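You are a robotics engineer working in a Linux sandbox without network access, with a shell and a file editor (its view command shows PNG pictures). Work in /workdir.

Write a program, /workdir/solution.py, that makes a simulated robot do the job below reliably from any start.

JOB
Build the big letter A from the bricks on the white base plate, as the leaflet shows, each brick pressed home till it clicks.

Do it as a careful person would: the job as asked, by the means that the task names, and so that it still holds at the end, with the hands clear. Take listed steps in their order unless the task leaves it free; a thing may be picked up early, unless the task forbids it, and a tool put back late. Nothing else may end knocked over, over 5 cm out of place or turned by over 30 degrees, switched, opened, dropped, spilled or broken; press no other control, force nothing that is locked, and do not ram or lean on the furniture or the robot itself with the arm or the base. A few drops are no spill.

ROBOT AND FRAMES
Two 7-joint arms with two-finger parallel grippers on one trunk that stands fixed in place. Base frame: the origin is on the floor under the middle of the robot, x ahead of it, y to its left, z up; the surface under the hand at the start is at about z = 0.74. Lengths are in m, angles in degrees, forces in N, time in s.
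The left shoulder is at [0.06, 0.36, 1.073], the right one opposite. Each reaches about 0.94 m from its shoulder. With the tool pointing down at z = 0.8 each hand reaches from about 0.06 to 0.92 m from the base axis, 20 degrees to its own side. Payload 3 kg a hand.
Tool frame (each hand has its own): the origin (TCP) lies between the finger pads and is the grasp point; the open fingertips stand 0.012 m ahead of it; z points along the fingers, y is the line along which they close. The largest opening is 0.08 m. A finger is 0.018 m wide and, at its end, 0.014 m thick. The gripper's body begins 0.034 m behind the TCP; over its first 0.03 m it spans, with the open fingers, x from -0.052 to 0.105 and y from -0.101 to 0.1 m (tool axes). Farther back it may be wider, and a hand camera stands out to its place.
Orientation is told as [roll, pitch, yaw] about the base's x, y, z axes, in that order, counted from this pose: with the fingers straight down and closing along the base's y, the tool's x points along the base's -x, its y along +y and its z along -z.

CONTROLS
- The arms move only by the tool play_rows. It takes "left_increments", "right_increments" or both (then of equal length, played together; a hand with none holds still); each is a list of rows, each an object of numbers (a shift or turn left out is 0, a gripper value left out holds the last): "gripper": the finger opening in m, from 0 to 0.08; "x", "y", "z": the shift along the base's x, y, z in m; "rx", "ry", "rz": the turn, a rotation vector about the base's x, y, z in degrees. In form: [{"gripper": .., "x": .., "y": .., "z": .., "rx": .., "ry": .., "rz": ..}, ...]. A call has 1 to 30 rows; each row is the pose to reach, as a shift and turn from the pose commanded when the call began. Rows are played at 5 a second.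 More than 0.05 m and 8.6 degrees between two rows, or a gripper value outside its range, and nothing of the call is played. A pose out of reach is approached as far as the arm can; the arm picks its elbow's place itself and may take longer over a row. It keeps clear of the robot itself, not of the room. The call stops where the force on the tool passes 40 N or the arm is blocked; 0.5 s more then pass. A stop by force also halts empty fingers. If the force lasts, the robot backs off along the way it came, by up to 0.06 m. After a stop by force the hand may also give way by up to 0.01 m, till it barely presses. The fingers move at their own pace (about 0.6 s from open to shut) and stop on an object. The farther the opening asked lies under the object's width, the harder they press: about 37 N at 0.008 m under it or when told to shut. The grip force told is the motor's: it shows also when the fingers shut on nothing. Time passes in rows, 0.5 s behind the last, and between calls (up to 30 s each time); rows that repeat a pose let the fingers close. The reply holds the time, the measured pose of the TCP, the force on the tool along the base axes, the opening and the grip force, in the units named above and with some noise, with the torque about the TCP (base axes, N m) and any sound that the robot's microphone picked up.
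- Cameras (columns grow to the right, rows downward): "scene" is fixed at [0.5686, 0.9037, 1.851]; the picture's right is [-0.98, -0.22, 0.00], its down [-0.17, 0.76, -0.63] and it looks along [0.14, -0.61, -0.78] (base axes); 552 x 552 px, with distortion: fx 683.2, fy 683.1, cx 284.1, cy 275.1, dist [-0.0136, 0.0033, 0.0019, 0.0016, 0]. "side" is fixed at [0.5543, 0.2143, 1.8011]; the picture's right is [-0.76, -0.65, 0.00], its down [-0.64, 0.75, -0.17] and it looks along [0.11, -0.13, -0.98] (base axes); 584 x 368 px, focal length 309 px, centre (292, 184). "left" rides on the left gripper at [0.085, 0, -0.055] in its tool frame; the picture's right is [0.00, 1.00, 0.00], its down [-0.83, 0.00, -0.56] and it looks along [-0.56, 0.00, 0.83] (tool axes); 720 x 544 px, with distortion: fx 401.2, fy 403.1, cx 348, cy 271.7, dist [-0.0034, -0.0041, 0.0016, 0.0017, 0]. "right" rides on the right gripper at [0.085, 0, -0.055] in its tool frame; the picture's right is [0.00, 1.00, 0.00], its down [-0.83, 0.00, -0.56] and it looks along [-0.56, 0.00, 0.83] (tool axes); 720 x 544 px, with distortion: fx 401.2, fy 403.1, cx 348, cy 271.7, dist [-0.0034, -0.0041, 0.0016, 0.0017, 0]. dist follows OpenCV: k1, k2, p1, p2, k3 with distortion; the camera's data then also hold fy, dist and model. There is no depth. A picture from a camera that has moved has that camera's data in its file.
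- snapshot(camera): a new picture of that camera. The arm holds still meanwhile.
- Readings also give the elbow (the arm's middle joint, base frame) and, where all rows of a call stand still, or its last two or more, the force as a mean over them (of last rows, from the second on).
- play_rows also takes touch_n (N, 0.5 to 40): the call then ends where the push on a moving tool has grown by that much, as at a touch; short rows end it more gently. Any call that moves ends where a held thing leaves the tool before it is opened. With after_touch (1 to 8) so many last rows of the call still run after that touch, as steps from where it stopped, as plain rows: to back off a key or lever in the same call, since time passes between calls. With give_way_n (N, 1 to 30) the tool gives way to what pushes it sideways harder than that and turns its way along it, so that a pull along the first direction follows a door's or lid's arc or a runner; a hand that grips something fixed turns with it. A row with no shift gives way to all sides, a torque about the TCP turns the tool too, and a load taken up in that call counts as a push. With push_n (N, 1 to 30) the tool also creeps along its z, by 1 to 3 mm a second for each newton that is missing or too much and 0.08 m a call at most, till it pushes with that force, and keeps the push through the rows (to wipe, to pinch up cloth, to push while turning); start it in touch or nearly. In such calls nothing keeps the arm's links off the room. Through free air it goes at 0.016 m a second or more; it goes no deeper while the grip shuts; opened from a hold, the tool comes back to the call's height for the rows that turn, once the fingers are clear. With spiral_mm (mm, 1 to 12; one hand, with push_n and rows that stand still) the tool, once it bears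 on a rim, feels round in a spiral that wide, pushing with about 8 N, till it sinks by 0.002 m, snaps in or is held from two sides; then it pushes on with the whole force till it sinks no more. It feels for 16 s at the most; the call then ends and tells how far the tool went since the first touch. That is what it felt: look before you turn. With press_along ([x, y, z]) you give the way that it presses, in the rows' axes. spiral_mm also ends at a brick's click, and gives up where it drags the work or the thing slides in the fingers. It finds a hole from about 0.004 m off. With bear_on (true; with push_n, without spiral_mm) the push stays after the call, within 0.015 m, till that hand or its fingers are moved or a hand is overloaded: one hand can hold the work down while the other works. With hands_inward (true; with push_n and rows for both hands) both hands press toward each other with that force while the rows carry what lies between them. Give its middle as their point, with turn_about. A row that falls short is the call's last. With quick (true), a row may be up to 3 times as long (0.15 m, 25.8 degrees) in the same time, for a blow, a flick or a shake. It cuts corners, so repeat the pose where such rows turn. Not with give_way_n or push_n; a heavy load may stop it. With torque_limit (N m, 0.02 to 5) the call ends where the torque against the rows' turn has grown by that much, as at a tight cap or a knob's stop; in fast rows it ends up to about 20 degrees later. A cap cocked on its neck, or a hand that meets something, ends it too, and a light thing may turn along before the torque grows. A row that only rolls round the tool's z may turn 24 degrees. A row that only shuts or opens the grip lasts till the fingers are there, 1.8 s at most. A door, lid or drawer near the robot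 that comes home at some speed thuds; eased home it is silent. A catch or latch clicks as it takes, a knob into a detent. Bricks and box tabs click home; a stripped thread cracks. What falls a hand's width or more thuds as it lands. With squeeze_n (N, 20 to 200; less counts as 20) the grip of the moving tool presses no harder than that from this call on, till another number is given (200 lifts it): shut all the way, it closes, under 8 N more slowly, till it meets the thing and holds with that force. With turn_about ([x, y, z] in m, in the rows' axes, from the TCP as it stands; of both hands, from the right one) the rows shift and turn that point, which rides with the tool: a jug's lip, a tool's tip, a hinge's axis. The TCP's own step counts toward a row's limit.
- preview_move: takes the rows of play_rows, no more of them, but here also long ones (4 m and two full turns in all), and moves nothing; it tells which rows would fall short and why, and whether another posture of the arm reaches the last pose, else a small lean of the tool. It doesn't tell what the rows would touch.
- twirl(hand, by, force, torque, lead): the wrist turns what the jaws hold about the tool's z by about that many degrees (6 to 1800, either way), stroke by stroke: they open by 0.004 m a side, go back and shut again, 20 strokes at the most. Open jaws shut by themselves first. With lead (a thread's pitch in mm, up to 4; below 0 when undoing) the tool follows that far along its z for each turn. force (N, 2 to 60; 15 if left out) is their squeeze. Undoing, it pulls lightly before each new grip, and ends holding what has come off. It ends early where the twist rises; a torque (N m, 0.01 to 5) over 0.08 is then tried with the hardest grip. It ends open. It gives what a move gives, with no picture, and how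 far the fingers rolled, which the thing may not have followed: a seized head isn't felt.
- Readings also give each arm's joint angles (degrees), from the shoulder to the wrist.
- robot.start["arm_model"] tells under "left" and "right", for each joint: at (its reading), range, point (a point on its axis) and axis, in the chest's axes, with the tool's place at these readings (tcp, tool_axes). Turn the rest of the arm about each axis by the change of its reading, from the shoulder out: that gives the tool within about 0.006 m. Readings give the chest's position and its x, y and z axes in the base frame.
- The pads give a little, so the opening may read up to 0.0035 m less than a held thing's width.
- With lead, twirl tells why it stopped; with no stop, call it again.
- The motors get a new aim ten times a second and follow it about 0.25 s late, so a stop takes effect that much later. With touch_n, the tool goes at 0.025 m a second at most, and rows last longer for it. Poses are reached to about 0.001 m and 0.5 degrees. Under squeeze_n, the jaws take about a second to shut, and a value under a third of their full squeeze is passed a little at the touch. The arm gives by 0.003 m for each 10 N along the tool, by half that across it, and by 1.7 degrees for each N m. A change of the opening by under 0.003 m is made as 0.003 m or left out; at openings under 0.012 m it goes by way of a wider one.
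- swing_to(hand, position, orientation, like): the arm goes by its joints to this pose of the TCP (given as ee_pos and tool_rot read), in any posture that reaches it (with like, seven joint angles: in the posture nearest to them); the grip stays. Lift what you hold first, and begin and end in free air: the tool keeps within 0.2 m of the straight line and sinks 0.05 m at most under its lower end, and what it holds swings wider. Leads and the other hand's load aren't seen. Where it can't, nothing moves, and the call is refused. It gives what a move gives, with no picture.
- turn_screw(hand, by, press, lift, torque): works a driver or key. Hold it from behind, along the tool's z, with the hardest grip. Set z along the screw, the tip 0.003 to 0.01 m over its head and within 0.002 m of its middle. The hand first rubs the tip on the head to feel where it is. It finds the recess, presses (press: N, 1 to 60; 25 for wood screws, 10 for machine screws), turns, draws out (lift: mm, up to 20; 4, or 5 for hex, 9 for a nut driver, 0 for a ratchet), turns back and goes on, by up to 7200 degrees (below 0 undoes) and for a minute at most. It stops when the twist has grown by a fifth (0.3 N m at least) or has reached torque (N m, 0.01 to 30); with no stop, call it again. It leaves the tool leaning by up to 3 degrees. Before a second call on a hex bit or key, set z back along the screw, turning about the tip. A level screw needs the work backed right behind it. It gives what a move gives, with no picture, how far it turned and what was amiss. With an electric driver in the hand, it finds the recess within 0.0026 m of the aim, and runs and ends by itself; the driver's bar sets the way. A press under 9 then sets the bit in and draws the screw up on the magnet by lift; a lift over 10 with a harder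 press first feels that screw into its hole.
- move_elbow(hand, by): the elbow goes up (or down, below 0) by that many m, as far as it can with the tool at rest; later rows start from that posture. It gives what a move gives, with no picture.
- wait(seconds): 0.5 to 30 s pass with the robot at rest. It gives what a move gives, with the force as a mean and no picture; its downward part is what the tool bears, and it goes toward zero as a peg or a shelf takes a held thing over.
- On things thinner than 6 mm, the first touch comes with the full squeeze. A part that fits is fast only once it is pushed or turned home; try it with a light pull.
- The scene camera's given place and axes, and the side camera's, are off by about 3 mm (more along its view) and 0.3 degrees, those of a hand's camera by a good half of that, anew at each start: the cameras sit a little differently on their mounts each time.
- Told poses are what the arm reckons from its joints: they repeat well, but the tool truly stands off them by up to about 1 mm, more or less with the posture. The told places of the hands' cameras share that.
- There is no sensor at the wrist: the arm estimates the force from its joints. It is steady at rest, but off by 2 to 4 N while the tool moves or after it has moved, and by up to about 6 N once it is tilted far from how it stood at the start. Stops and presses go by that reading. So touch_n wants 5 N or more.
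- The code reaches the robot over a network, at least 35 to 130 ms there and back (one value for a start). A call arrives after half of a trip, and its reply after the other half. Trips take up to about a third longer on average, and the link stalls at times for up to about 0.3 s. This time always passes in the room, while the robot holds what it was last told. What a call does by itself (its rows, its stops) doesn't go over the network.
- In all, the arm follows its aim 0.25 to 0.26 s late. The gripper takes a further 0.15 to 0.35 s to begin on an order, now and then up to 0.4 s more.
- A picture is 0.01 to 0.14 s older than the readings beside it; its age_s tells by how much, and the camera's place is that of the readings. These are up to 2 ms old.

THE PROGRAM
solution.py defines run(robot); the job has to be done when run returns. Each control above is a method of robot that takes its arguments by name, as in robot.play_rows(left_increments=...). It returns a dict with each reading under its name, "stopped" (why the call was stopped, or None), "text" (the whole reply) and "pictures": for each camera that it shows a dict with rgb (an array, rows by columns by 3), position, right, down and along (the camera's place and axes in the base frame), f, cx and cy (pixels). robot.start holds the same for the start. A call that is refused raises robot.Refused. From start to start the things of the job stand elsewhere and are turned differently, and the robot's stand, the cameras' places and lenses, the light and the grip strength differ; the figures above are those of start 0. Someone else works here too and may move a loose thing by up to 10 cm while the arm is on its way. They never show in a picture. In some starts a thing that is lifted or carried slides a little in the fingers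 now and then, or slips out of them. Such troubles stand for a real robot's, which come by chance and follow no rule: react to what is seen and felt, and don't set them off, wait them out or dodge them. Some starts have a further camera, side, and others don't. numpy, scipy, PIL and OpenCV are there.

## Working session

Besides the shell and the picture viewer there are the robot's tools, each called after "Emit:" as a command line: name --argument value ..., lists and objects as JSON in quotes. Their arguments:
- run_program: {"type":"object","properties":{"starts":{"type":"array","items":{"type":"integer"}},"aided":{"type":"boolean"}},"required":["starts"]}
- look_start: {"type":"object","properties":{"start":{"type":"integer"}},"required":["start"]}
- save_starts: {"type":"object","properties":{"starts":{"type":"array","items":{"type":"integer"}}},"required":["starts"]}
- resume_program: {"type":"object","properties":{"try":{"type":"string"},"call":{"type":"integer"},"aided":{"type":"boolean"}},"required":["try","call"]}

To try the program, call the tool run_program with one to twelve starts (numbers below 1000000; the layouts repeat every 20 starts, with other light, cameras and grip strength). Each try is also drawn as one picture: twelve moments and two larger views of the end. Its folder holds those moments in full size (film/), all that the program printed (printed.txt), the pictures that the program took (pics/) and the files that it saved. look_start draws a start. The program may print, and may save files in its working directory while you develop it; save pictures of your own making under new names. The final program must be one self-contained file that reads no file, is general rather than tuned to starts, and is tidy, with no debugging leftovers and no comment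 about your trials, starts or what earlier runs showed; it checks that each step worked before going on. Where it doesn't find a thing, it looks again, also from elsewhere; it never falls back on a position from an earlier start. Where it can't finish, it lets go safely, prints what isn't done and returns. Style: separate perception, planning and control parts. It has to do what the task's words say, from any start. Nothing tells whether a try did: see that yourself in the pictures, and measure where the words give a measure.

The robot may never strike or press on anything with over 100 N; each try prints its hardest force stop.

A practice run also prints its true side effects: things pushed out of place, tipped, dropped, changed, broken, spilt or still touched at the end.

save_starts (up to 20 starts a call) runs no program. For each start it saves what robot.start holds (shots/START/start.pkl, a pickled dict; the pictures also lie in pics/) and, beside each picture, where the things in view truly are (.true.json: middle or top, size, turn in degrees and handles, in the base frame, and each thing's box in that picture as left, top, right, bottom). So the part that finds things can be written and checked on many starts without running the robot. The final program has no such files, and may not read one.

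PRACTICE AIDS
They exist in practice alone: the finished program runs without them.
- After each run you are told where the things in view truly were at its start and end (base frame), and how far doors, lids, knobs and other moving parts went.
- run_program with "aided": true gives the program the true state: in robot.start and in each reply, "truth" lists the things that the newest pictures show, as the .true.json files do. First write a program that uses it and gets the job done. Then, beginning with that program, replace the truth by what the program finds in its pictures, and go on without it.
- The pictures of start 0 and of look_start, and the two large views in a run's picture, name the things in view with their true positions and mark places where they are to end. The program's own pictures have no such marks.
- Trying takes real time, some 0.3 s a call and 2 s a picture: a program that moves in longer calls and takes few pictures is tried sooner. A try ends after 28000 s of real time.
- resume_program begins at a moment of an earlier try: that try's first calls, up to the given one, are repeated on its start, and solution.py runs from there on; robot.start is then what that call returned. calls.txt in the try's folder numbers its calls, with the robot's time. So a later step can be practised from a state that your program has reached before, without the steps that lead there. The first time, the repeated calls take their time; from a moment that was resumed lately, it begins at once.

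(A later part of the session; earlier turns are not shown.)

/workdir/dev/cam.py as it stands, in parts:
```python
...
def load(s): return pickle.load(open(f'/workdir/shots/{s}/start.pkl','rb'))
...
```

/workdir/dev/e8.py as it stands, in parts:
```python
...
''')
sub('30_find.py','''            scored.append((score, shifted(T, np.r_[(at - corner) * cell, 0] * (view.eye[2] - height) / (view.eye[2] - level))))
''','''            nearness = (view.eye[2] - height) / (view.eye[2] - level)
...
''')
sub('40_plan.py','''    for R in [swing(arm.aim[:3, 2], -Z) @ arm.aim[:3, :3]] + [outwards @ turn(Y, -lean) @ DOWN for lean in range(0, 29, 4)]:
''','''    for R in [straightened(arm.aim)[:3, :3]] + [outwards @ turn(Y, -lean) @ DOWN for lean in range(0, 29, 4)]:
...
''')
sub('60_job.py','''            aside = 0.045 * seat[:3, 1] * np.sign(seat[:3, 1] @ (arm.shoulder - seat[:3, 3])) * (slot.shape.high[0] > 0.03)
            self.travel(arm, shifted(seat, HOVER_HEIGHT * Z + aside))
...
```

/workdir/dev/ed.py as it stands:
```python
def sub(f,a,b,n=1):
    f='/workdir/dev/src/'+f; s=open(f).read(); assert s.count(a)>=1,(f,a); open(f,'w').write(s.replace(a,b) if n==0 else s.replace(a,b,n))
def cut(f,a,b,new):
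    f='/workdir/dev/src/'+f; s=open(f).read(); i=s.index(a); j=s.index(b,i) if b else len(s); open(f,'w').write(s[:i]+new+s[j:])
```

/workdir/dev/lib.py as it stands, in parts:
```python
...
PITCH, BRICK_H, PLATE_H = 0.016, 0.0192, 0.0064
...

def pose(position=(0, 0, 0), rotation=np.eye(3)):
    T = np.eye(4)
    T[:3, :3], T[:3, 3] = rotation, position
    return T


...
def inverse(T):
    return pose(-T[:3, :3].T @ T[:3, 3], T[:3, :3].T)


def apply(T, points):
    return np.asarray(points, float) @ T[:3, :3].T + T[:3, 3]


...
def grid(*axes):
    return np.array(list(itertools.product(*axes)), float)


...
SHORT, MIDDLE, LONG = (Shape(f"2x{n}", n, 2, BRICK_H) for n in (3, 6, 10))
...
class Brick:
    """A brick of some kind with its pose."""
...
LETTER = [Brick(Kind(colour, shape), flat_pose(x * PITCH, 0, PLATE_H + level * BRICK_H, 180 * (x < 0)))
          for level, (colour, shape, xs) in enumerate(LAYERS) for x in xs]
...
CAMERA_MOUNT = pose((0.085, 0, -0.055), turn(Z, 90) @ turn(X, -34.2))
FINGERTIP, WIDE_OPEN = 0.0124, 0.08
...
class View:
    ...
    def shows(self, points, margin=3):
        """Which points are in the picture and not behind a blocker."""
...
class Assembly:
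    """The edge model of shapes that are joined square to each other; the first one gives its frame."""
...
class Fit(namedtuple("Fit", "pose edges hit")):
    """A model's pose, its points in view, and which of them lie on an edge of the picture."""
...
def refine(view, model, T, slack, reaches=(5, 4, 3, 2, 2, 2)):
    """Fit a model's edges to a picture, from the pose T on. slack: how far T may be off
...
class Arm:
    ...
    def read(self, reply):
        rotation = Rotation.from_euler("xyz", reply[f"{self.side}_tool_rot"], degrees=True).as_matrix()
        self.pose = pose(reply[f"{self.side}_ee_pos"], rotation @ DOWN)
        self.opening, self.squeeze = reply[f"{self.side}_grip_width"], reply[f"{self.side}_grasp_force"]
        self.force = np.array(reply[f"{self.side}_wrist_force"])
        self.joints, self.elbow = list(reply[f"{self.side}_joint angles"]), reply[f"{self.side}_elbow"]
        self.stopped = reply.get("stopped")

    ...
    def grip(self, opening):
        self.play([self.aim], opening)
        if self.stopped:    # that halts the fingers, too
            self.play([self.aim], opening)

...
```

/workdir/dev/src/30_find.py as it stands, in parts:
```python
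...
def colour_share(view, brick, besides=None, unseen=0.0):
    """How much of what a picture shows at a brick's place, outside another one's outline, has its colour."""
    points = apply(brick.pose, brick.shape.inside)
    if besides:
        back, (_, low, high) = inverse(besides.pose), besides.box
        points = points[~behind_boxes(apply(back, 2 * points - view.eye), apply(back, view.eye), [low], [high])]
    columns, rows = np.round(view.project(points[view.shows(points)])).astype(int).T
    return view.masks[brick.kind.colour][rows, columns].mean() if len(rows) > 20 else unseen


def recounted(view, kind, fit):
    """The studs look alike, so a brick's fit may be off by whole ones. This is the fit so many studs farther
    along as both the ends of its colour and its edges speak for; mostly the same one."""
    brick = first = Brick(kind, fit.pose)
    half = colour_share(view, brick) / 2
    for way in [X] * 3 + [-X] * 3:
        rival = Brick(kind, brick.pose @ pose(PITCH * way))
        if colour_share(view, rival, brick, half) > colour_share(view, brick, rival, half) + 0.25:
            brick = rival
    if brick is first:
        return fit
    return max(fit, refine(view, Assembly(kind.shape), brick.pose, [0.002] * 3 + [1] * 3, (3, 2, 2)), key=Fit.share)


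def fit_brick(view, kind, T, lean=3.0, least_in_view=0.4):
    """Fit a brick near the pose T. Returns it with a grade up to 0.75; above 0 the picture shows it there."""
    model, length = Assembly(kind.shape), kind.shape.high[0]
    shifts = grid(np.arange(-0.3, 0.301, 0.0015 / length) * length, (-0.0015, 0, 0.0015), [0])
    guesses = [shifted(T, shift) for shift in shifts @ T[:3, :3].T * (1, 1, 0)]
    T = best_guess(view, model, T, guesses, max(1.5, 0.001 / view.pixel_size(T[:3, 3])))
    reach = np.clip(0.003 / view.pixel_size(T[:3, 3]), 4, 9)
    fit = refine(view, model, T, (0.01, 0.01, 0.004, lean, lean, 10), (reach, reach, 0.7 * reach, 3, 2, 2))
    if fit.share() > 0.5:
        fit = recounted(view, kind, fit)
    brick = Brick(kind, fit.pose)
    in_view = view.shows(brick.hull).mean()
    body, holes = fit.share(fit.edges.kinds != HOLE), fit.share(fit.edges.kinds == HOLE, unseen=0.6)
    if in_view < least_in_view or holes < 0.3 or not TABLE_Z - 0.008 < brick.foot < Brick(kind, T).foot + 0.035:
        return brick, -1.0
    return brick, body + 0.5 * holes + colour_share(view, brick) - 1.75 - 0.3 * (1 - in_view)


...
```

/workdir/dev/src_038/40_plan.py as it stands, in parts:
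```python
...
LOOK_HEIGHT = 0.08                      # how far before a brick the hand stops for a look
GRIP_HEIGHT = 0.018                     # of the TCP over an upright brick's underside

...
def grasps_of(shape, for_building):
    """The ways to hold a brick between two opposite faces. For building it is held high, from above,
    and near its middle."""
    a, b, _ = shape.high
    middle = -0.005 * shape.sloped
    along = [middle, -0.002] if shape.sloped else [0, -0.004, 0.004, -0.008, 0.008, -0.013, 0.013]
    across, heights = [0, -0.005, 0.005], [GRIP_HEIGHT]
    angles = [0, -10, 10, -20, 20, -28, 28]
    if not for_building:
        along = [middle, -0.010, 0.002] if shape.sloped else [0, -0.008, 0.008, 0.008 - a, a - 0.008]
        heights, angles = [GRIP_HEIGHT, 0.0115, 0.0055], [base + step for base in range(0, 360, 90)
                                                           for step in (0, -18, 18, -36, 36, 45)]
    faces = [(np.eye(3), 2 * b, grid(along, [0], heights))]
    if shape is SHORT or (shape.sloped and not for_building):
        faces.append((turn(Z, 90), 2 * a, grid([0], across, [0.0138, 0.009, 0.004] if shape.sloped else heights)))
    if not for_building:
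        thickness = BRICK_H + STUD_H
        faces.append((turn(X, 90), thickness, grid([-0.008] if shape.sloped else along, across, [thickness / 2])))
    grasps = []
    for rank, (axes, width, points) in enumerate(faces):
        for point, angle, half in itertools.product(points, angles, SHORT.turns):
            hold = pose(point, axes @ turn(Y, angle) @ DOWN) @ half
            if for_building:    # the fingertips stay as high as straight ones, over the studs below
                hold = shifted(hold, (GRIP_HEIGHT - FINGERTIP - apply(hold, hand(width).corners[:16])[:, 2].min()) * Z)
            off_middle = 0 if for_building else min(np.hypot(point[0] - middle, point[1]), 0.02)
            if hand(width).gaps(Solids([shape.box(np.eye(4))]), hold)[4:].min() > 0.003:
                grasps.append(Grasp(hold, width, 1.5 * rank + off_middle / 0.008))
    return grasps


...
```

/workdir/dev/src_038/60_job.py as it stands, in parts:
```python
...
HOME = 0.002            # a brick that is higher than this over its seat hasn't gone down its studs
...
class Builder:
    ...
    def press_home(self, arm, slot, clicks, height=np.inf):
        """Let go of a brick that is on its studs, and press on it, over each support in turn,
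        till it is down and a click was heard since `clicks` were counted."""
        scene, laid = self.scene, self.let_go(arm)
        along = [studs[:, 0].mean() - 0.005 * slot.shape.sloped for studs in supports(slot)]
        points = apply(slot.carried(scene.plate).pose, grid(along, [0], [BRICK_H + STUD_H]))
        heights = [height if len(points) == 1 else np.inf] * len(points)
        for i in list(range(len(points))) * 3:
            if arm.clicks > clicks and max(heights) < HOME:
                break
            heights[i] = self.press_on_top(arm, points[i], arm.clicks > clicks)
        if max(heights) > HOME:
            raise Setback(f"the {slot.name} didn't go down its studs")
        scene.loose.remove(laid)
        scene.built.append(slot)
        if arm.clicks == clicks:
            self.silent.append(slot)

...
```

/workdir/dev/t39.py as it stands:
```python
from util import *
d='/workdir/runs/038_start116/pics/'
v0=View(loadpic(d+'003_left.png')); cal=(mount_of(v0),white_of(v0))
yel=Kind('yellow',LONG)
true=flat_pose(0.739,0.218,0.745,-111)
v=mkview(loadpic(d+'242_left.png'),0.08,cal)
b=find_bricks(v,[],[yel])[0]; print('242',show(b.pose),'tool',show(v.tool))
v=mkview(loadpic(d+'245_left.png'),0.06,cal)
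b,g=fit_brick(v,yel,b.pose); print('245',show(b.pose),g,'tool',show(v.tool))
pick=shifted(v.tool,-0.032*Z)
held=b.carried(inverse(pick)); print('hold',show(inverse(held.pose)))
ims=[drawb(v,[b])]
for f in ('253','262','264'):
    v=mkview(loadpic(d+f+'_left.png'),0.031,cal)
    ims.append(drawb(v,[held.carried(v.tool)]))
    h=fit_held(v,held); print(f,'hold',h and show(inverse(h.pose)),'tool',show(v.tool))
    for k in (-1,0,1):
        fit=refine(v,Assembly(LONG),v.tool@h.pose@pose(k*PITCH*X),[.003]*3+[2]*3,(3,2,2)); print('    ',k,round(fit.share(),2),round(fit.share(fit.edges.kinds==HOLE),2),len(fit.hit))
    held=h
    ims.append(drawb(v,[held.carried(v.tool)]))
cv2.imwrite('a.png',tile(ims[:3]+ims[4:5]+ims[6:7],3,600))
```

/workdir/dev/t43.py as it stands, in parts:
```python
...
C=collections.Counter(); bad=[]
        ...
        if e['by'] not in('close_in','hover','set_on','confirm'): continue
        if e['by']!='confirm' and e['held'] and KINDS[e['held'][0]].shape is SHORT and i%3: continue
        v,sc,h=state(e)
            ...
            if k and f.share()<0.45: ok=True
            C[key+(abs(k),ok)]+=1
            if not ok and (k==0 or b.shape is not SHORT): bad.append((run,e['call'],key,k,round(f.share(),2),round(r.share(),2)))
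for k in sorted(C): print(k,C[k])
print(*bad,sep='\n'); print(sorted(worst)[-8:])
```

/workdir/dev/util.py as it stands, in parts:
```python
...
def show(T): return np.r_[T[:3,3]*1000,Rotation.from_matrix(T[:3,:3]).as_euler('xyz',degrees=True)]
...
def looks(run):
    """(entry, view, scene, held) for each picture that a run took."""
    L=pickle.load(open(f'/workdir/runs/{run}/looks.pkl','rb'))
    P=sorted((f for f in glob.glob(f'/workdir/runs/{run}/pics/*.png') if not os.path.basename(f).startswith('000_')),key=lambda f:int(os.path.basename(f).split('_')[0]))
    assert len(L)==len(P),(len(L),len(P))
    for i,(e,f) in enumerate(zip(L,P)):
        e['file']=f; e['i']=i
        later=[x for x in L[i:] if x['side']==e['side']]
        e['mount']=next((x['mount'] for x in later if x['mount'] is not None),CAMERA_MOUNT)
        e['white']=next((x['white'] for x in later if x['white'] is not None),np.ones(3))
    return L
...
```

```bash
cd /workdir/dev; export OMP_NUM_THREADS=1 OPENBLAS_NUM_THREADS=1; python - <<'EOF'
from ed import *
cut('30_find.py','def recounted(','def fit_brick(','''def recounted(view, kind, fit):
    """The studs look alike, so a brick's fit may be off by whole ones. This is the fit so many studs farther
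    along as both the ends of its colour and its edges speak for; mostly the same one."""
    brick = Brick(kind, fit.pose)
    half = colour_share(view, brick) / 2
    rivals = [Brick(kind, fit.pose @ pose(studs * PITCH * X)) for studs in (-1, 1, -2, 2)]
    fits = [refine(view, Assembly(kind.shape), rival.pose, [0.002] * 3 + [1] * 3, (3, 2, 2)) for rival in rivals
            if colour_share(view, rival, brick, half) > colour_share(view, brick, rival, half) + 0.25]
    return max([fit] + fits, key=Fit.share)


''')
sub('30_find.py','.mean() if len(rows) > 20 else unseen','.mean() if len(rows) > 10 else unseen')
sub('30_find.py','''    model, length = Assembly(kind.shape), kind.shape.high[0]
    shifts = grid(np.arange(-0.3, 0.301, 0.0015 / length) * length, (-0.0015, 0, 0.0015), [0])
''','''    model, span = Assembly(kind.shape), 0.3 * kind.shape.high[0]
    if not view.shows(Brick(kind, T).hull, 10).all():   # without its ends, the next stud would fit as well
        span = min(span, 0.45 * PITCH)
    shifts = grid(np.arange(-span, span + 1e-4, 0.0015), (-0.0015, 0, 0.0015), [0])
''')
sub('40_plan.py','''    """The ways to hold a brick between two opposite faces. For building it is held high, from above,
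    and near its middle."""''','''    """The ways to hold a brick between two opposite faces. For building it is held high, from above,
    near its middle, and with an end in the camera's view."""''')
sub('40_plan.py','''            off_middle = 0 if''','''                if apply(inverse(hold), shape.hull)[:, 0].max() > FARTHEST_END:
                    continue
            off_middle = 0 if''')
sub('40_plan.py','''GRIP_HEIGHT = 0.018 ''','''FARTHEST_END = 0.076                    # of a held brick along the tool's x, for the camera to see past it
GRIP_HEIGHT = 0.018 ''')
sub('60_job.py','''        if max(heights) > HOME:
''','''        if arm.opening < 0.005:     # shut fingers hide the brick from the camera
            arm.grip(WIDE_OPEN)
        if max(heights) > HOME:
''')
s=open('t43.py').read()
s=s.replace("for k in sorted(C): print(k,C[k])\nprint(*bad,sep='\\n'); print(sorted(worst)[-8:])","""for key in sorted({k[:2] for k in C}): print(key,{k:(C[key+(k,False)],C[key+(k,False)]+C[key+(k,True)]) for k in (0,1,2)})
print([b for b in bad if b[3]==0]); print([(float(w[0]),)+w[1:] for w in sorted(worst) if 'sloped' not in w[3][1]][-6:])""").replace("C[key+(abs(k),ok)]","C[key+(abs(k),bool(ok))]")
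s=s.replace("        if e['by']!='confirm' and e['held']","        if e['by']=='confirm' and LETTER[e['built']-1].shape is SHORT and i%3: continue\n        if e['by']!='confirm' and e['held']")
open('t43.py','w').write(s)
EOF
bash build.sh debug; python - <<'EOF'
import sys; sys.path.insert(0,'/workdir/dev')
from util import *
for g in grasps_of(LONG,True): print(show(g.hold)[[0,2,4,5]].round(0),end=' ')
print(len(grasps_of(MIDDLE,True)),len(grasps_of(SHORT,True)))
EOF
python t39.py | head -3; time python t43.py '033*' '034*' '035*' '037*' '029*' '030*' '032*'
```

```text
[  0.  20. -20.   0.] [  0.  20. -20. 180.] [  0.  21. -28.   0.] [  0.  21. -28. 180.] [ -4.  18.   0. 180.] [ -4.  19. -10. 180.] [ -4.  20. -20. 180.] [ -4.  21. -28.   0.] [ -4.  21. -28. 180.] [ 4. 18.  0.  0.] [  4.  19. -10.   0.] [  4.  20. -20.   0.] [  4.  21. -28.   0.] [  4.  21. -28. 180.] [ -8.  18.   0. 180.] [ -8.  19.  10. 180.] [ -8.  19. -10. 180.] [ -8.  20.  20. 180.] [ -8.  20. -20. 180.] [ -8.  21.  28. 180.] [ -8.  21. -28. 180.] [ 8. 18.  0.  0.] [  8.  19. -10.   0.] [ 8. 19. 10.  0.] [  8.  20. -20.   0.] [ 8. 20. 20.  0.] [  8.  21. -28.   0.] [ 8. 21. 28.  0.] [-13.  18.   0. 180.] [-13.  19.  10. 180.] [-13.  19. -10. 180.] [-13.  20.  20. 180.] [-13.  20. -20. 180.] [-13.  21.  28. 180.] [-13.  21. -28. 180.] [13. 18.  0.  0.] [ 13.  19. -10.   0.] [13. 19. 10.  0.] [ 13.  20. -20.   0.] [13. 20. 20.  0.] [ 13.  21. -28.   0.] [13. 21. 28.  0.] 98 140
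242 [738.88 218.52 744.54   0.15  -0.26  68.44] tool [ 751.98  248.12  839.38 -179.91    9.56   68.38]
245 [739.3  218.13 744.93   0.04  -0.24  68.41] 0.5242706842677054 tool [ 739.12  218.64  795.4  -179.88    9.51   68.42]
hold [   0.48    0.37   18.46 -179.91    9.75    0.01]
('close_in', '2x10') {0: (0, 50), 1: (8, 100), 2: (8, 100)}
('close_in', '2x3') {0: (0, 182), 1: (0, 364), 2: (0, 0)}
('close_in', '2x6') {0: (0, 50), 1: (0, 100), 2: (0, 0)}
('close_in', 'sloped 2x2') {0: (0, 97), 1: (0, 0), 2: (0, 0)}
('confirm', '2x10') {0: (0, 21), 1: (27, 42), 2: (15, 42)}
('confirm', '2x3') {0: (0, 88), 1: (0, 176), 2: (0, 0)}
('confirm', '2x6') {0: (0, 37), 1: (10, 74), 2: (0, 0)}
('confirm', 'sloped 2x2') {0: (0, 24), 1: (0, 0), 2: (0, 0)}
('hover', '2x10') {0: (0, 45), 1: (4, 90), 2: (1, 90)}
('hover', '2x3') {0: (0, 123), 1: (1, 246), 2: (0, 0)}
('hover', '2x6') {0: (0, 29), 1: (1, 58), 2: (0, 0)}
('hover', 'sloped 2x2') {0: (0, 59), 1: (0, 0), 2: (0, 0)}
('set_on', '2x10') {0: (0, 42), 1: (13, 84), 2: (8, 84)}
('set_on', '2x3') {0: (0, 109), 1: (0, 218), 2: (0, 0)}
('set_on', '2x6') {0: (0, 29), 1: (1, 58), 2: (0, 0)}
('set_on', 'sloped 2x2') {0: (0, 57), 1: (0, 0), 2: (0, 0)}
[]
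[(0.0, '035_start90', 403, ('confirm', '2x10')), (0.0, '035_start94', 422, ('confirm', '2x10')), (0.0, '037_start111', 279, ('confirm', '2x10')), (0.0, '037_start112', 267, ('confirm', '2x10')), (0.09, '034_start94', 526, ('hover', '2x6')), (0.1, '034_start94', 528, ('set_on', '2x6'))]
real	3m52.484s
user	3m47.934s
sys	0m2.642s
```

```bash
cd /workdir/runs/038_start115; python - <<'EOF'
import glob,json,os,sys
sys.path.insert(0,'/workdir/dev')
from util import *
fs=sorted(glob.glob('pics/*.png'),key=lambda f:int(os.path.basename(f).split('_')[0]))
out=[]
for f in fs[4:]:
    p=json.load(open(f.replace('.png','.json')))
    u,_,vt=np.linalg.svd(np.array([p[k] for k in("right","down","along")],float).T); T=pose(p['position'],u@vt)@inverse(CAMERA_MOUNT)
    out.append('%s(%d,%d,%d)'%(os.path.basename(f)[:5],*(T[:3,3]*1000)))
print(' '.join(out[15:75]))
EOF
```

```text
060_r(638,-74,769) 066_r(639,-73,773) 068_r(639,-69,773) 070_r(638,-74,801) 072_r(639,-74,769) 078_r(639,-73,773) 080_r(640,-69,774) 082_r(639,-74,801) 085_r(638,-74,770) 091_r(639,-73,774) 093_r(639,-69,773) 095_r(639,-74,802) 097_r(639,-74,769) 104_r(641,-73,769) 106_r(640,-70,769) 119_r(640,-74,802) 124_r(587,-351,842) 127_r(579,-332,793) 135_r(498,-67,804) 137_r(500,-67,770) 145_r(500,-66,813) 149_r(509,-70,1039) 155_l(441,388,841) 158_l(440,367,794) 166_l(642,-74,824) 168_l(642,-74,791) 176_l(642,-74,834) 183_r(626,-436,840) 186_r(629,-416,793) 194_r(499,-63,822) 196_r(500,-61,789) 202_r(500,-61,831) 207_r(567,-254,840) 210_r(568,-233,793) 217_r(634,-71,842) 220_r(632,-72,811) 225_r(632,-72,815) 227_r(633,-68,815) 229_r(632,-72,842) 231_r(633,-72,811) 237_r(632,-72,815) 239_r(633,-67,815) 241_r(632,-72,843) 243_r(632,-71,812) 251_r(633,-71,854) 255_r(471,-323,841) 258_r(472,-319,793) 266_r(505,-61,841)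 268_r(504,-61,808) 273_r(505,-61,811) 275_r(504,-58,810) 287_r(504,-61,840) 293_l(436,306,841) 296_l(437,286,794) 303_l(625,-71,862) 305_l(627,-74,829) 313_l(627,-74,872) 317_l(516,220,841) 320_l(518,201,795) 328_l(515,-64,861)
```

```bash
cd /workdir; ls; ls runs | tail -20; wc -l dev/src/*; cat dev/build.sh
```

```text
dev
pics
runs
shots
solution.py
start0
036_start103
036_start104
036_start105
036_start106
036_start107
036_start108
036_start109
036_start114
037_start111
037_start112
038_start113
038_start115
038_start116
038_start117
038_start118
038_start119
038_start120
038_start121
038_start122
038_start123
   18 dev/src/00_head.py
  226 dev/src/10_geo.py
  244 dev/src/20_view.py
  417 dev/src/30_find.py
  310 dev/src/40_plan.py
  161 dev/src/50_arm.py
  415 dev/src/60_job.py
 1791 total
#!/bin/bash
# build.sh: the final file -> solution.py ; build.sh debug: with notes
cat /workdir/dev/src/[0-9]*.py > /workdir/dev/final.py
cat /workdir/dev/final.py /workdir/dev/debug.py > /workdir/dev/lib.py
cp /workdir/dev/$([ "$1" = debug ] && echo lib || echo final).py /workdir/solution.py
```

```bash
cd /workdir; cat dev/src/00_head.py dev/src/50_arm.py
```

```text
"""Build the big letter A of the leaflet from bricks on the white base plate.

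Parts: geometry and models, perception, planning, control, and the job that joins them.
Lengths are in metres, angles in degrees; a pose is a 4 x 4 matrix in the base frame.
"""
import bisect
import contextlib
import copy
import functools
import heapq
import itertools
from collections import namedtuple

import cv2
import numpy as np
from scipy.spatial import ConvexHull
from scipy.spatial.transform import Rotation


# ============================================================ control

JOINT_STIFFNESS = 3000                  # N m for each radian, at the shoulder, the elbow and the wrist
GIVE_ACROSS, GIVE_ALONG = 0.00015, 0.0003   # m for each N, of the tool itself
HARDEST_PRESS = 36
PARKED_POSTURE = [-35, -10, 0, 135, 0, 55, 0]


class Setback(Exception):
    """A step didn't work; the job looks again and makes a new plan."""


class HeldUp(Setback):
    """An arm met something, or fell short, on a way that was taken to be free."""


class Arm:
    """One arm with its gripper and camera."""

    def __init__(self, robot, side):
        self.robot, self.side = robot, side
        self.outward = 1 if side == "left" else -1
        model = robot.start["arm_model"][side]
        self.shoulder = np.add(robot.start["chest position"], np.array(model["point"][0]) @ robot.start["chest axes"])
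        self.middle_roll = self.outward * np.mean(model["range"][-1])   # the arms mirror each other
        self.mount = self.white = None
        self.held = None        # the brick in the fingers, in the tool's frame
        self.clicks = 0
        self.read(robot.start)
        self.aim = self.pose    # the commanded pose, from which rows count

    def read(self, reply):
        rotation = Rotation.from_euler("xyz", reply[f"{self.side}_tool_rot"], degrees=True).as_matrix()
        self.pose = pose(reply[f"{self.side}_ee_pos"], rotation @ DOWN)
        self.opening, self.squeeze = reply[f"{self.side}_grip_width"], reply[f"{self.side}_grasp_force"]
        self.force = np.array(reply[f"{self.side}_wrist_force"])
        self.joints, self.elbow = list(reply[f"{self.side}_joint angles"]), reply[f"{self.side}_elbow"]
        self.stopped = reply.get("stopped")

    def call(self, control, **arguments):
        """Use one of the robot's controls, and count the clicks heard meanwhile."""
        try:
            reply = getattr(self.robot, control)(**arguments)
        except self.robot.Refused as refusal:
            raise Setback(f"{control} was refused: {refusal}") from refusal
        self.clicks += "click" in str(reply.get("heard"))
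        return reply

    def rows(self, poses, opening=None):
        grip = {} if opening is None else {"gripper": float(opening)}
        rows, last = [], np.zeros(3)
        for T in poses:
            change = change_between(self.aim, T)
            if np.linalg.norm(change[3:] - last) > 180:     # a turn goes on past half a revolution
                change[3:] -= 360 * unit(change[3:])
            last = change[3:]
            rows.append(dict(zip(("x", "y", "z", "rx", "ry", "rz"), change.tolist()), **grip))
        return {f"{self.side}_increments": rows}

    def play(self, poses, opening=None, **options):
        """Play one call's rows, and notice if the held brick has left the fingers."""
        self.read(self.call("play_rows", **self.rows(poses, opening), **options))
        self.aim = self.pose if self.stopped else poses[-1]
        if self.held and self.opening < 0.012:
            raise Setback(f"the {self.held.name} slipped out of the fingers")

    def move(self, *waypoints, opening=None):
        """Go through free air, lingering for a row at each corner."""
        poses = []
        for start, goal in zip((self.aim,) + waypoints, waypoints):
            poses += poses[-1:] + glide(self, start, goal)
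        while poses:
            count = len(poses) if len(poses) <= 30 else min(30, len(poses) - 4)
            self.play(poses[:count], opening)
            short = distance(self.pose, self.aim)
            if short > 0.003 and np.linalg.norm(self.force) > 10:   # it leans on something: ease off
                self.play(glide(self, self.aim, self.pose))
                raise HeldUp(f"the {self.side} hand met something")
            self.aim = blend(self.aim, self.pose, 1.0 if short > 0.003 else 0.2)
            if self.stopped or short > 0.008:
                raise HeldUp(f"the {self.side} arm was held up: {self.stopped or 'it fell short'}")
            poses = poses[count:]
            if poses:
                poses = glide(self, self.aim, poses[0]) + poses[1:]

    def is_wound(self):
        """Whether the shoulder's joints have wandered against each other, towards their ends."""
        return abs(self.joints[2]) > 45

    def swing_to(self, goal, posture):
        orientation = Rotation.from_matrix(goal[:3, :3] @ DOWN).as_euler("xyz", degrees=True)
        self.read(self.call("swing_to", hand=self.side, position=goal[:3, 3].tolist(),
                            orientation=orientation.tolist(), like=posture))
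        self.aim = self.pose

    def can_move(self, *waypoints):
        poses = [T for start, goal in zip((self.aim,) + waypoints, waypoints) for T in glide(self, start, goal)]
        picked = np.unique(np.linspace(0, len(poses) - 1, 30).round().astype(int))
        try:
            preview = self.call("preview_move", **self.rows([poses[i] for i in picked]))
        except Setback:
            return False
        return f"{self.side} hand would fall short" not in preview

    def rise(self, height):
        self.move(shifted(self.aim, height * Z))

    def feel_down(self, goal, force, step):
        """Go slowly to a pose, but stop at a touch."""
        self.play(glide(self, self.aim, goal, max(step, distance(self.aim, goal) / 28)), touch_n=force)

    def give(self):
        """How far the tool is shifted and turned by each newton with which the work pushes it up."""
        tip, along = self.pose[:3, 3], self.pose[:3, 2]
        levers = tip - np.array([self.shoulder, self.elbow, tip - WRIST_BEHIND * along])
        turns = np.cross(levers, Z) / JOINT_STIFFNESS
        shift = np.cross(turns, levers).sum(0) + GIVE_ACROSS * Z + (GIVE_ALONG - GIVE_ACROSS) * along[2] * along
        return np.r_[shift, np.degrees(turns.sum(0))]

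    def press(self, touch, force, most):
        """From the pose at which the tool touches, push down with that force, then ever harder till there is
        a click, and ease off again. The aim leans against the arm's give, so that the push is straight.
        What stands higher than the touch is pushed no harder, as it might snap in with a blow."""
        clicks, give = self.clicks, self.give()
        sunk, poses = 0.0, glide(self, self.aim, touch, 0.001)
        for _ in range(7):
            force = min(force, most)
            goal = shifted(nudged(touch, -force * give, np.zeros(3)), -sunk * Z)
            poses += glide(self, (poses or [self.aim])[-1], goal, 0.0016)
            self.play(poses + poses[-1:])
            perched = self.pose[2, 3] > touch[2, 3] + 0.00045
            if self.clicks > clicks or self.stopped or perched or self.force[2] > most - 2:
                break
            sunk, force, poses = sunk + (force - self.force[2]) * give[2], force + 6, []
        rest = shifted(self.pose, 0.0002 * Z)
        self.play([blend(self.aim, rest, 0.6), rest])

    def grip(self, opening):
        self.play([self.aim], opening)
        if self.stopped:    # that halts the fingers, too
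            self.play([self.aim], opening)

    def release(self, opening):
        self.held = None
        self.grip(opening)

    def look(self):
        """A new picture of the hand's camera; the first one with open fingers also calibrates it."""
        picture = self.call("snapshot", camera=self.side)["pictures"][self.side]
        if self.white is None:
            self.white = white_of(View(picture))
        if self.mount is None and self.opening > WIDE_OPEN - 0.0002:
            self.mount = mount_of(View(picture))
        view = View(picture, CAMERA_MOUNT if self.mount is None else self.mount, self.white)
        fingers = finger_boxes(view.tool, self.opening)
        return view.without(Box(T, low - 0.0015, high + 0.0015) for T, low, high in fingers)

    def past_load(self, view):
        """The view with the held brick as a blocker."""
        return view.without([self.held.carried(view.tool).box] if self.held else [])
```

```bash
cd /workdir; cat dev/src/60_job.py
```

```text
# ============================================================ the job

LOOKOUTS = [(0.50, 0.27), (0.62, 0.20), (0.44, 0.40), (0.50, 0.0), (0.66, 0.38), (0.38, 0.14), (0.70, 0.04)]
HOVER_HEIGHT = 0.04
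ATTEMPTS = 14           # tries at one place in the letter
PROBES = [(0, 0), (0, 0), (-0.4, 0), (0.4, 0), (0, -0.4), (0, 0.4), (-0.8, 0)]    # mm off the aim, try by try
SIGHT_BIAS = 0.0002     # by which a seat looks nearer to the camera than the held brick does
HOME = 0.002            # a brick that is higher than this over its seat hasn't gone down its studs
STUD_FORCE = 3.3        # about what it takes to press one stud home
MOST_HOLD_UPS = 5


class Impasse(Exception):
    """The job can't be finished."""


class Builder:
    def __init__(self, robot):
        self.arms = [Arm(robot, "left"), Arm(robot, "right")]
        self.scene = Scene()
        self.hold_ups = 0
        self.side_step = 0.04 * X
        self.failed = []        # the plans that came to nothing since a brick was last taken
        self.silent = []        # the bricks that went down without a click

    # ---- getting about

    def park(self, arm):
        """Take a hand out to its side, and undo there what the arm's joints have wandered."""
        way = self.way_to(arm, parking(arm))
        by_rows = not arm.is_wound() or arm.can_move(*way)
        if by_rows:
            arm.move(*way)
        else:
            arm.rise(max(way[-1][2, 3] - arm.pose[2, 3], 0))
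        if arm.is_wound() or not by_rows:
            arm.swing_to(parking(arm), PARKED_POSTURE)

    def unwind(self):
        for arm in self.arms:
            if arm.is_wound() and not arm.held:
                with contextlib.suppress(Setback):
                    self.park(arm)

    def make_room(self, arm, *goals):
        """Park the other hand unless it is up in the air and far enough from where this one goes."""
        other = self.arms[arm is self.arms[0]]
        clear = min(0.6, 0.42 + max(other.outward * T[1, 3] for T in goals))
        if other.outward * other.pose[1, 3] < clear or other.pose[2, 3] < 0.95:
            self.park(other)

    def way_to(self, arm, goal):
        return route(arm, arm.aim, goal, self.scene.obstacles(), arm.held)

    def travel(self, arm, goal, opening=WIDE_OPEN):
        """Bring a hand somewhere over the table, with the other one out of the way."""
        self.make_room(arm, goal)
        arm.move(*self.way_to(arm, goal), opening=None if arm.held else opening)

    def views(self, near=None):
        """Pictures from one place after another: first about a point, then all over the table."""
        places = [(arm, viewpoint(x, arm.outward * y)) for x, y in LOOKOUTS for arm in self.arms]
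        if near is not None:
            arm = self.arms[int(near[1] < 0)]
            places = [(arm, viewpoint(np.clip(near[0] + dx, 0.35, 0.7), near[1] + dy, 1.04, 10))
                      for dx, dy in ((-0.06, 0), (0.02, 0.08), (0.02, -0.08))] + places
        for arm, place in places:
            self.unwind()
            self.make_room(arm, place)
            if arm.can_move(*self.way_to(arm, place)):
                self.travel(arm, place)
                yield arm.past_load(arm.look())

    def survey(self, enough, near=None, most=None):
        """Look at the table till enough is known, in so many pictures at most; says whether it is."""
        views = itertools.islice(self.views(near), most)
        while not enough() and (view := next(views, None)):
            self.scene.see_trays(view)
            self.scene.find_build(view)
            self.scene.see_leaflet(view)
            self.scene.see_bricks(view)
        return enough()

    def search(self, kind, near=None):
        """Look for a brick that isn't where it was, at last also as one that may have fallen over."""
        scene, looks = self.scene, itertools.count()

        def found():
            if next(looks) == 2:
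                scene.tumbled.add(kind)
            return scene.surplus(kind) == 0

        self.survey(found, near)

    def search_anew(self, kind):
        """Forget how the loose bricks of a kind lie, and look for them again, each time from another side."""
        scene, self.side_step = self.scene, turn(Z, 100) @ self.side_step
        near = next((brick.middle + self.side_step for brick in scene.loose[::-1] if brick.kind == kind), None)
        scene.loose = [brick for brick in scene.loose if brick.kind != kind]
        self.failed, scene.felt = [], []
        self.search(kind, near)

    # ---- taking a brick

    def choose(self, slot):
        """The best plan for a place in the letter that hasn't failed and that the arm can truly follow, or None."""
        plans = Planner(self.arms, self.scene, slot).plans()
        untried = (plan for plan in plans if not any(plan.resembles(other, 0.006, 12) for other in self.failed))
        for plan in itertools.islice(untried, 30):
            arm, hold, obstacles = plan.arm, plan.grasp.hold, self.scene.obstacles(plan.brick)
            onward = route(arm, plan.pick, plan.goal @ hold, obstacles, Brick(plan.brick.kind, inverse(hold)))
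            self.make_room(arm, plan.pick, onward[-1])
            if arm.can_move(*route(arm, arm.aim, plan.pick, obstacles), *onward):
                return plan
        return None

    def close_in(self, plan, first):
        """Go for a plan's brick, first part of the way, then to just over it, and look; says whether it is there."""
        arm, brick, scene = plan.arm, plan.brick, self.scene
        obstacles = Solids(scene.obstacles())
        place = sighting(arm, plan.pick, obstacles) if first else shifted(plan.pick, 0.032 * Z)
        if first and not arm.can_move(*self.way_to(arm, place)):
            return False
        if opening_for(place, WIDE_OPEN, obstacles, [0]):
            self.travel(arm, place, WIDE_OPEN if first else max(plan.opening, 0.06))
        else:
            arm.grip(plan.opening)
            self.travel(arm, place, plan.opening)
        known = scene.surplus(brick.kind)
        scene.see_bricks(arm.look())
        if first and brick in scene.loose and len(self.failed) < 3:     # its edges weren't made out
            scene.loose.remove(brick)
        if scene.surplus(brick.kind) >= known:
            return True
        self.search(brick.kind, brick.middle)
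        return False

    def approach(self, slot):
        """Bring the open hand just over a brick, and return a plan for it that has stood through two looks."""
        looks, last = 0, None
        self.unwind()
        for _ in range(8):
            plan = self.choose(slot)
            if plan is None:
                self.search_anew(slot.kind)
                raise Setback(f"no way was found to take a {slot.name}")
            if looks and not plan.resembles(last, 0.03, 30):
                looks, self.failed = 0, self.failed + [last]
            self.failed.append(plan)    # unless it goes well
            if looks == 2:
                return plan
            if self.close_in(plan, first=not looks):
                looks, last = looks + 1, self.failed.pop()
            else:
                looks = 0
        raise Setback(f"no {slot.name} could be seen well enough")

    def pick(self, plan):
        arm, brick, tool = plan.arm, plan.brick, plan.pick
        arm.move(shifted(tool, 0.028 * Z), opening=plan.opening)
        if abs(arm.opening - plan.opening) > 0.002:
            arm.grip(plan.opening)
        arm.feel_down(tool, 8, 0.005)
        if arm.pose[2, 3] - tool[2, 3] > 0.003:
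            self.scene.felt += under_fingertips(arm.pose, arm.opening)
            raise Setback(f"the fingers met something over the {brick.name}")
        arm.grip(0.0)
        if abs(arm.opening + 0.001 - plan.grasp.width) > 0.003 or arm.squeeze < 8:
            arm.release(plan.opening)
            arm.rise(0.04)
            raise Setback(f"the fingers didn't close on the {brick.name} as planned")
        self.scene.loose.remove(brick)
        self.failed, self.scene.felt = [], []
        held = brick.carried(inverse(arm.pose))
        arm.held = held.carried(pose(-(held.pose @ plan.grasp.hold)[1, 3] * Y))    # the fingers centre it

    def measure_held(self, arm, view):
        """Update the held brick's pose from a picture."""
        held = fit_held(view.without(brick.box for brick in self.scene.structure()), arm.held)
        if held is None:
            raise Setback(f"the {arm.held.name} can't be made out in the fingers")
        arm.held = held

    # ---- leaving a brick

    def lay_down(self, arm, goal):
        """Set the held brick down at a pose and let it go."""
        self.travel(arm, shifted(goal @ inverse(arm.held.pose), 0.03 * Z))
        arm.held = fit_held(arm.look(), arm.held) or arm.held
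        tool = goal @ inverse(arm.held.pose)
        arm.move(shifted(tool, 0.01 * Z))
        arm.feel_down(shifted(tool, -0.004 * Z), 5, 0.002)
        self.let_go(arm)

    def let_go(self, arm):
        laid = arm.held.carried(arm.pose)
        self.scene.loose.append(laid)
        if tilt_of(laid.pose) > 10:
            self.scene.tumbled.add(laid.kind)
        arm.release(arm.opening + 0.013)
        arm.rise(0.05)
        return laid

    def put_down(self, arm):
        """Free a hand of its brick."""
        for goal in ways_to_put_down(arm, self.scene):
            self.make_room(arm, goal)
            if arm.can_move(*self.way_to(arm, goal @ inverse(arm.held.pose))):
                return self.lay_down(arm, goal)
        raise Setback(f"no place was found to leave the {arm.held.name}")

    # ---- building a brick in

    def seat_pose(self, arm, slot):
        """The tool's pose at which the held brick sits in its place."""
        goals = [slot.carried(self.scene.plate).pose @ half for half in slot.shape.turns]
        for goal in leavings(arm, goals, Solids(self.scene.obstacles())):
            seat = goal @ inverse(arm.held.pose)
            self.make_room(arm, seat)
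            if angle_between(seat, arm.pose) < 5 or arm.can_move(*self.way_to(arm, seat)):
                return seat
        raise Setback(f"the {slot.name} can't be built in as it is held")

    def find_plate(self):
        scene, before = self.scene, self.scene.plate
        if not self.survey(lambda: scene.plate is not before, before[:3, 3]):
            raise Setback("the plate can't be found")

    def hover(self, arm, slot):
        """Hold the brick over its place, a long one to the side of it, and measure both in one picture."""
        for _ in range(3):
            seat = self.seat_pose(arm, slot)
            aside = seat[:3, 1] * np.sign(seat[:3, 1] @ (arm.shoulder - seat[:3, 3]))
            self.travel(arm, shifted(seat, HOVER_HEIGHT * Z + 0.045 * aside * (slot.shape in (MIDDLE, LONG))))
            view = arm.look()
            if self.scene.follow_build(arm.past_load(view)):
                return self.measure_held(arm, view)
            self.find_plate()
        raise Setback("the plate doesn't look right from near by")

    def set_on(self, arm, slot, probe):
        """Lower the held brick onto its studs, with a last look just over them, and press as hard as
        the grip allows. Returns how high over its seat it then is."""
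        seat = self.seat_pose(arm, slot)
        spare = 0.0015 * slot.carried(self.scene.plate).pose[:3, 0] * slot.shape.sloped
        arm.move(shifted(seat, 0.028 * Z + spare), shifted(seat, 0.008 * Z + spare))
        view = arm.look()
        self.measure_held(arm, view)
        fit = fit_build(arm.past_load(view), self.scene.built, self.scene.plate, 0.002)
        if fit and fit.hit.sum() > 220:     # a long brick hides too much of the model from here
            self.scene.plate = blend(self.scene.plate, fit.pose, 0.7)
        seat = self.seat_pose(arm, slot) @ pose((probe[0] / 1000 - SIGHT_BIAS, probe[1] / 1000, 0))
        arm.move(shifted(seat, 0.006 * Z))
        force = STUD_FORCE * len(np.vstack(supports(slot)))
        arm.press(shifted(seat, 0.0033 * Z), force, min(0.85 * arm.squeeze, force + 12))
        return arm.pose[2, 3] - seat[2, 3]

    def is_caught(self, arm):
        """Try the held brick with a small lift and a step aside: it is on its studs unless the model is seen
        to stay behind. If it is, it is set down again."""
        level = arm.aim
        arm.rise(0.007)
        lifted, before = arm.aim, arm.past_load(arm.look())
        arm.move(lifted @ pose(0.004 * Y))
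        if stayed_behind(before, arm.past_load(arm.look()), self.scene.built, self.scene.plate):
            return False
        arm.move(lifted)
        arm.feel_down(shifted(level, -0.004 * Z), 6, 0.001)
        return True

    def press_on_top(self, arm, point, clicked):
        """Press on a point with the shut fingertips, less hard if the brick has clicked and is down.
        Returns how high over the point they stayed."""
        tool = poking(arm, point)
        if arm.opening > 0.005:
            arm.grip(0.0)
        arm.move(shifted(tool, 0.02 * Z), shifted(tool, 0.007 * Z))
        arm.feel_down(shifted(tool, -0.008 * Z), 6, 0.001)
        arm.press(arm.aim, 24, 18 if clicked and arm.pose[2, 3] - tool[2, 3] < HOME else HARDEST_PRESS)
        height = arm.pose[2, 3] - tool[2, 3]
        arm.rise(0.02)
        return height

    def press_home(self, arm, slot, clicks, height=np.inf):
        """Let go of a brick that is on its studs, and press on it, over each support in turn,
        till it is down and a click was heard since `clicks` were counted."""
        scene, laid = self.scene, self.let_go(arm)
        along = [studs[:, 0].mean() - 0.005 * slot.shape.sloped for studs in supports(slot)]
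        points = apply(slot.carried(scene.plate).pose, grid(along, [0], [BRICK_H + STUD_H]))
        heights = [height if len(points) == 1 else np.inf] * len(points)
        for i in list(range(len(points))) * 3:
            if arm.clicks > clicks and max(heights) < HOME:
                break
            heights[i] = self.press_on_top(arm, points[i], arm.clicks > clicks)
        if arm.opening < 0.005:     # shut fingers hide the brick from the camera
            arm.grip(WIDE_OPEN)
        if max(heights) > HOME:
            raise Setback(f"the {slot.name} didn't go down its studs")
        scene.loose.remove(laid)
        scene.built.append(slot)
        if arm.clicks == clicks:
            self.silent.append(slot)

    def build_in(self, arm, slot):
        """Get the held brick onto its studs, with a slightly different aim each time that it misses them."""
        for probe in PROBES:
            self.hover(arm, slot)
            clicks = arm.clicks
            height = self.set_on(arm, slot, probe)
            if (height < HOME and arm.clicks > clicks) or self.is_caught(arm):
                return self.press_home(arm, slot, clicks, height)
        raise Setback(f"the {slot.name} doesn't find its studs")

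    def confirm(self, arm, slot):
        """See the new brick in its place, from elsewhere if need be; else find where it has got to."""
        scene, view = self.scene, arm.look()
        if scene.shows_newest(view, scene.follow_build(view)):
            return
        for view in itertools.islice(self.views(scene.plate[:3, 3]), 5):
            if scene.shows_newest(view, scene.find_build(view)):
                return
        scene.built.remove(slot)
        self.search(slot.kind, scene.plate[:3, 3])
        if scene.surplus(slot.kind) < 0:
            raise Impasse(f"a {slot.name} was pressed home, but isn't seen in its place")
        raise Setback(f"the {slot.name} came off again")

    # ---- the whole

    def recover(self):
        """Get both hands empty, and find a brick that has fallen."""
        for arm in self.arms:
            if arm.held and arm.opening < 0.012:
                kind, arm.held = arm.held.kind, None
                self.scene.tumbled.add(kind)
                self.search(kind, arm.pose[:3, 3])
            elif arm.held:
                self.put_down(arm)

    def back_off(self):
        """After a hold-up: both hands up and aside, and a new look at the table."""
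        self.withdraw()
        self.survey(lambda: False, most=2)
        self.hold_ups += 1
        if self.hold_ups > MOST_HOLD_UPS:
            raise Impasse("the arms keep being held up")

    def withdraw(self):
        for arm in sorted(self.arms, key=lambda arm: -arm.pose[2, 3]):
            with contextlib.suppress(Setback):
                arm.rise(np.clip(1.0 - arm.pose[2, 3], 0.01, 0.1))
                self.park(arm)

    def persist(self, step):
        """Repeat a step till it says that it is done, putting things in order after each setback."""
        trouble = None
        for _ in range(ATTEMPTS):
            try:
                if isinstance(trouble, HeldUp):
                    self.back_off()
                trouble = None
                self.recover()
                if step():
                    return
            except Setback as setback:
                print(f"Setback: {setback}.")
                trouble = setback
        raise Impasse(trouble or "no way was found to go on")

    def take_stock(self):
        scene = self.scene
        self.survey(lambda: scene.plate is not None and len(scene.trays) > 1 and not scene.missing())
        if scene.plate is None:
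            raise Setback("the plate can't be found")
        self.survey(lambda: scene.leaflet is not None, scene.plate[:3, 3], most=3)
        return True

    def work_on(self, slot):
        """Build a brick into a place of the letter, or else move one as a step towards that; says which."""
        if slot in self.scene.built:
            self.confirm(min(self.arms, key=lambda arm: distance(arm.pose, self.scene.plate)), slot)
            return True
        plan = self.approach(slot)
        self.pick(plan)
        if plan.brick.foot > TABLE_Z + PLATE_H and self.scene.on_model(plan.brick) and self.is_caught(plan.arm):
            if np.linalg.norm(plan.brick.middle - slot.carried(self.scene.plate).middle) > 0.007:
                self.let_go(plan.arm)
                raise Impasse(f"a {plan.brick.name} is stuck at a wrong place")
            self.press_home(plan.arm, slot, plan.arm.clicks)
        elif plan.final:
            self.build_in(plan.arm, slot)
        else:
            self.lay_down(plan.arm, plan.goal)
        return False

    def build(self):
        try:
            self.persist(self.take_stock)
            for slot in LETTER:
                self.persist(functools.partial(self.work_on, slot))
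        except Impasse as impasse:
            print(f"Giving up: {impasse}.")
            with contextlib.suppress(Impasse):
                self.persist(lambda: True)
        self.withdraw()
        left = [slot.name for slot in LETTER if slot not in self.scene.built]
        print(f"Not built in: {', '.join(left)}." if left else "The letter A is built.")
        if self.silent:
            print(f"Pressed down, but not heard to click: {', '.join(slot.name for slot in self.silent)}.")


def run(robot):
    Builder(robot).build()
```

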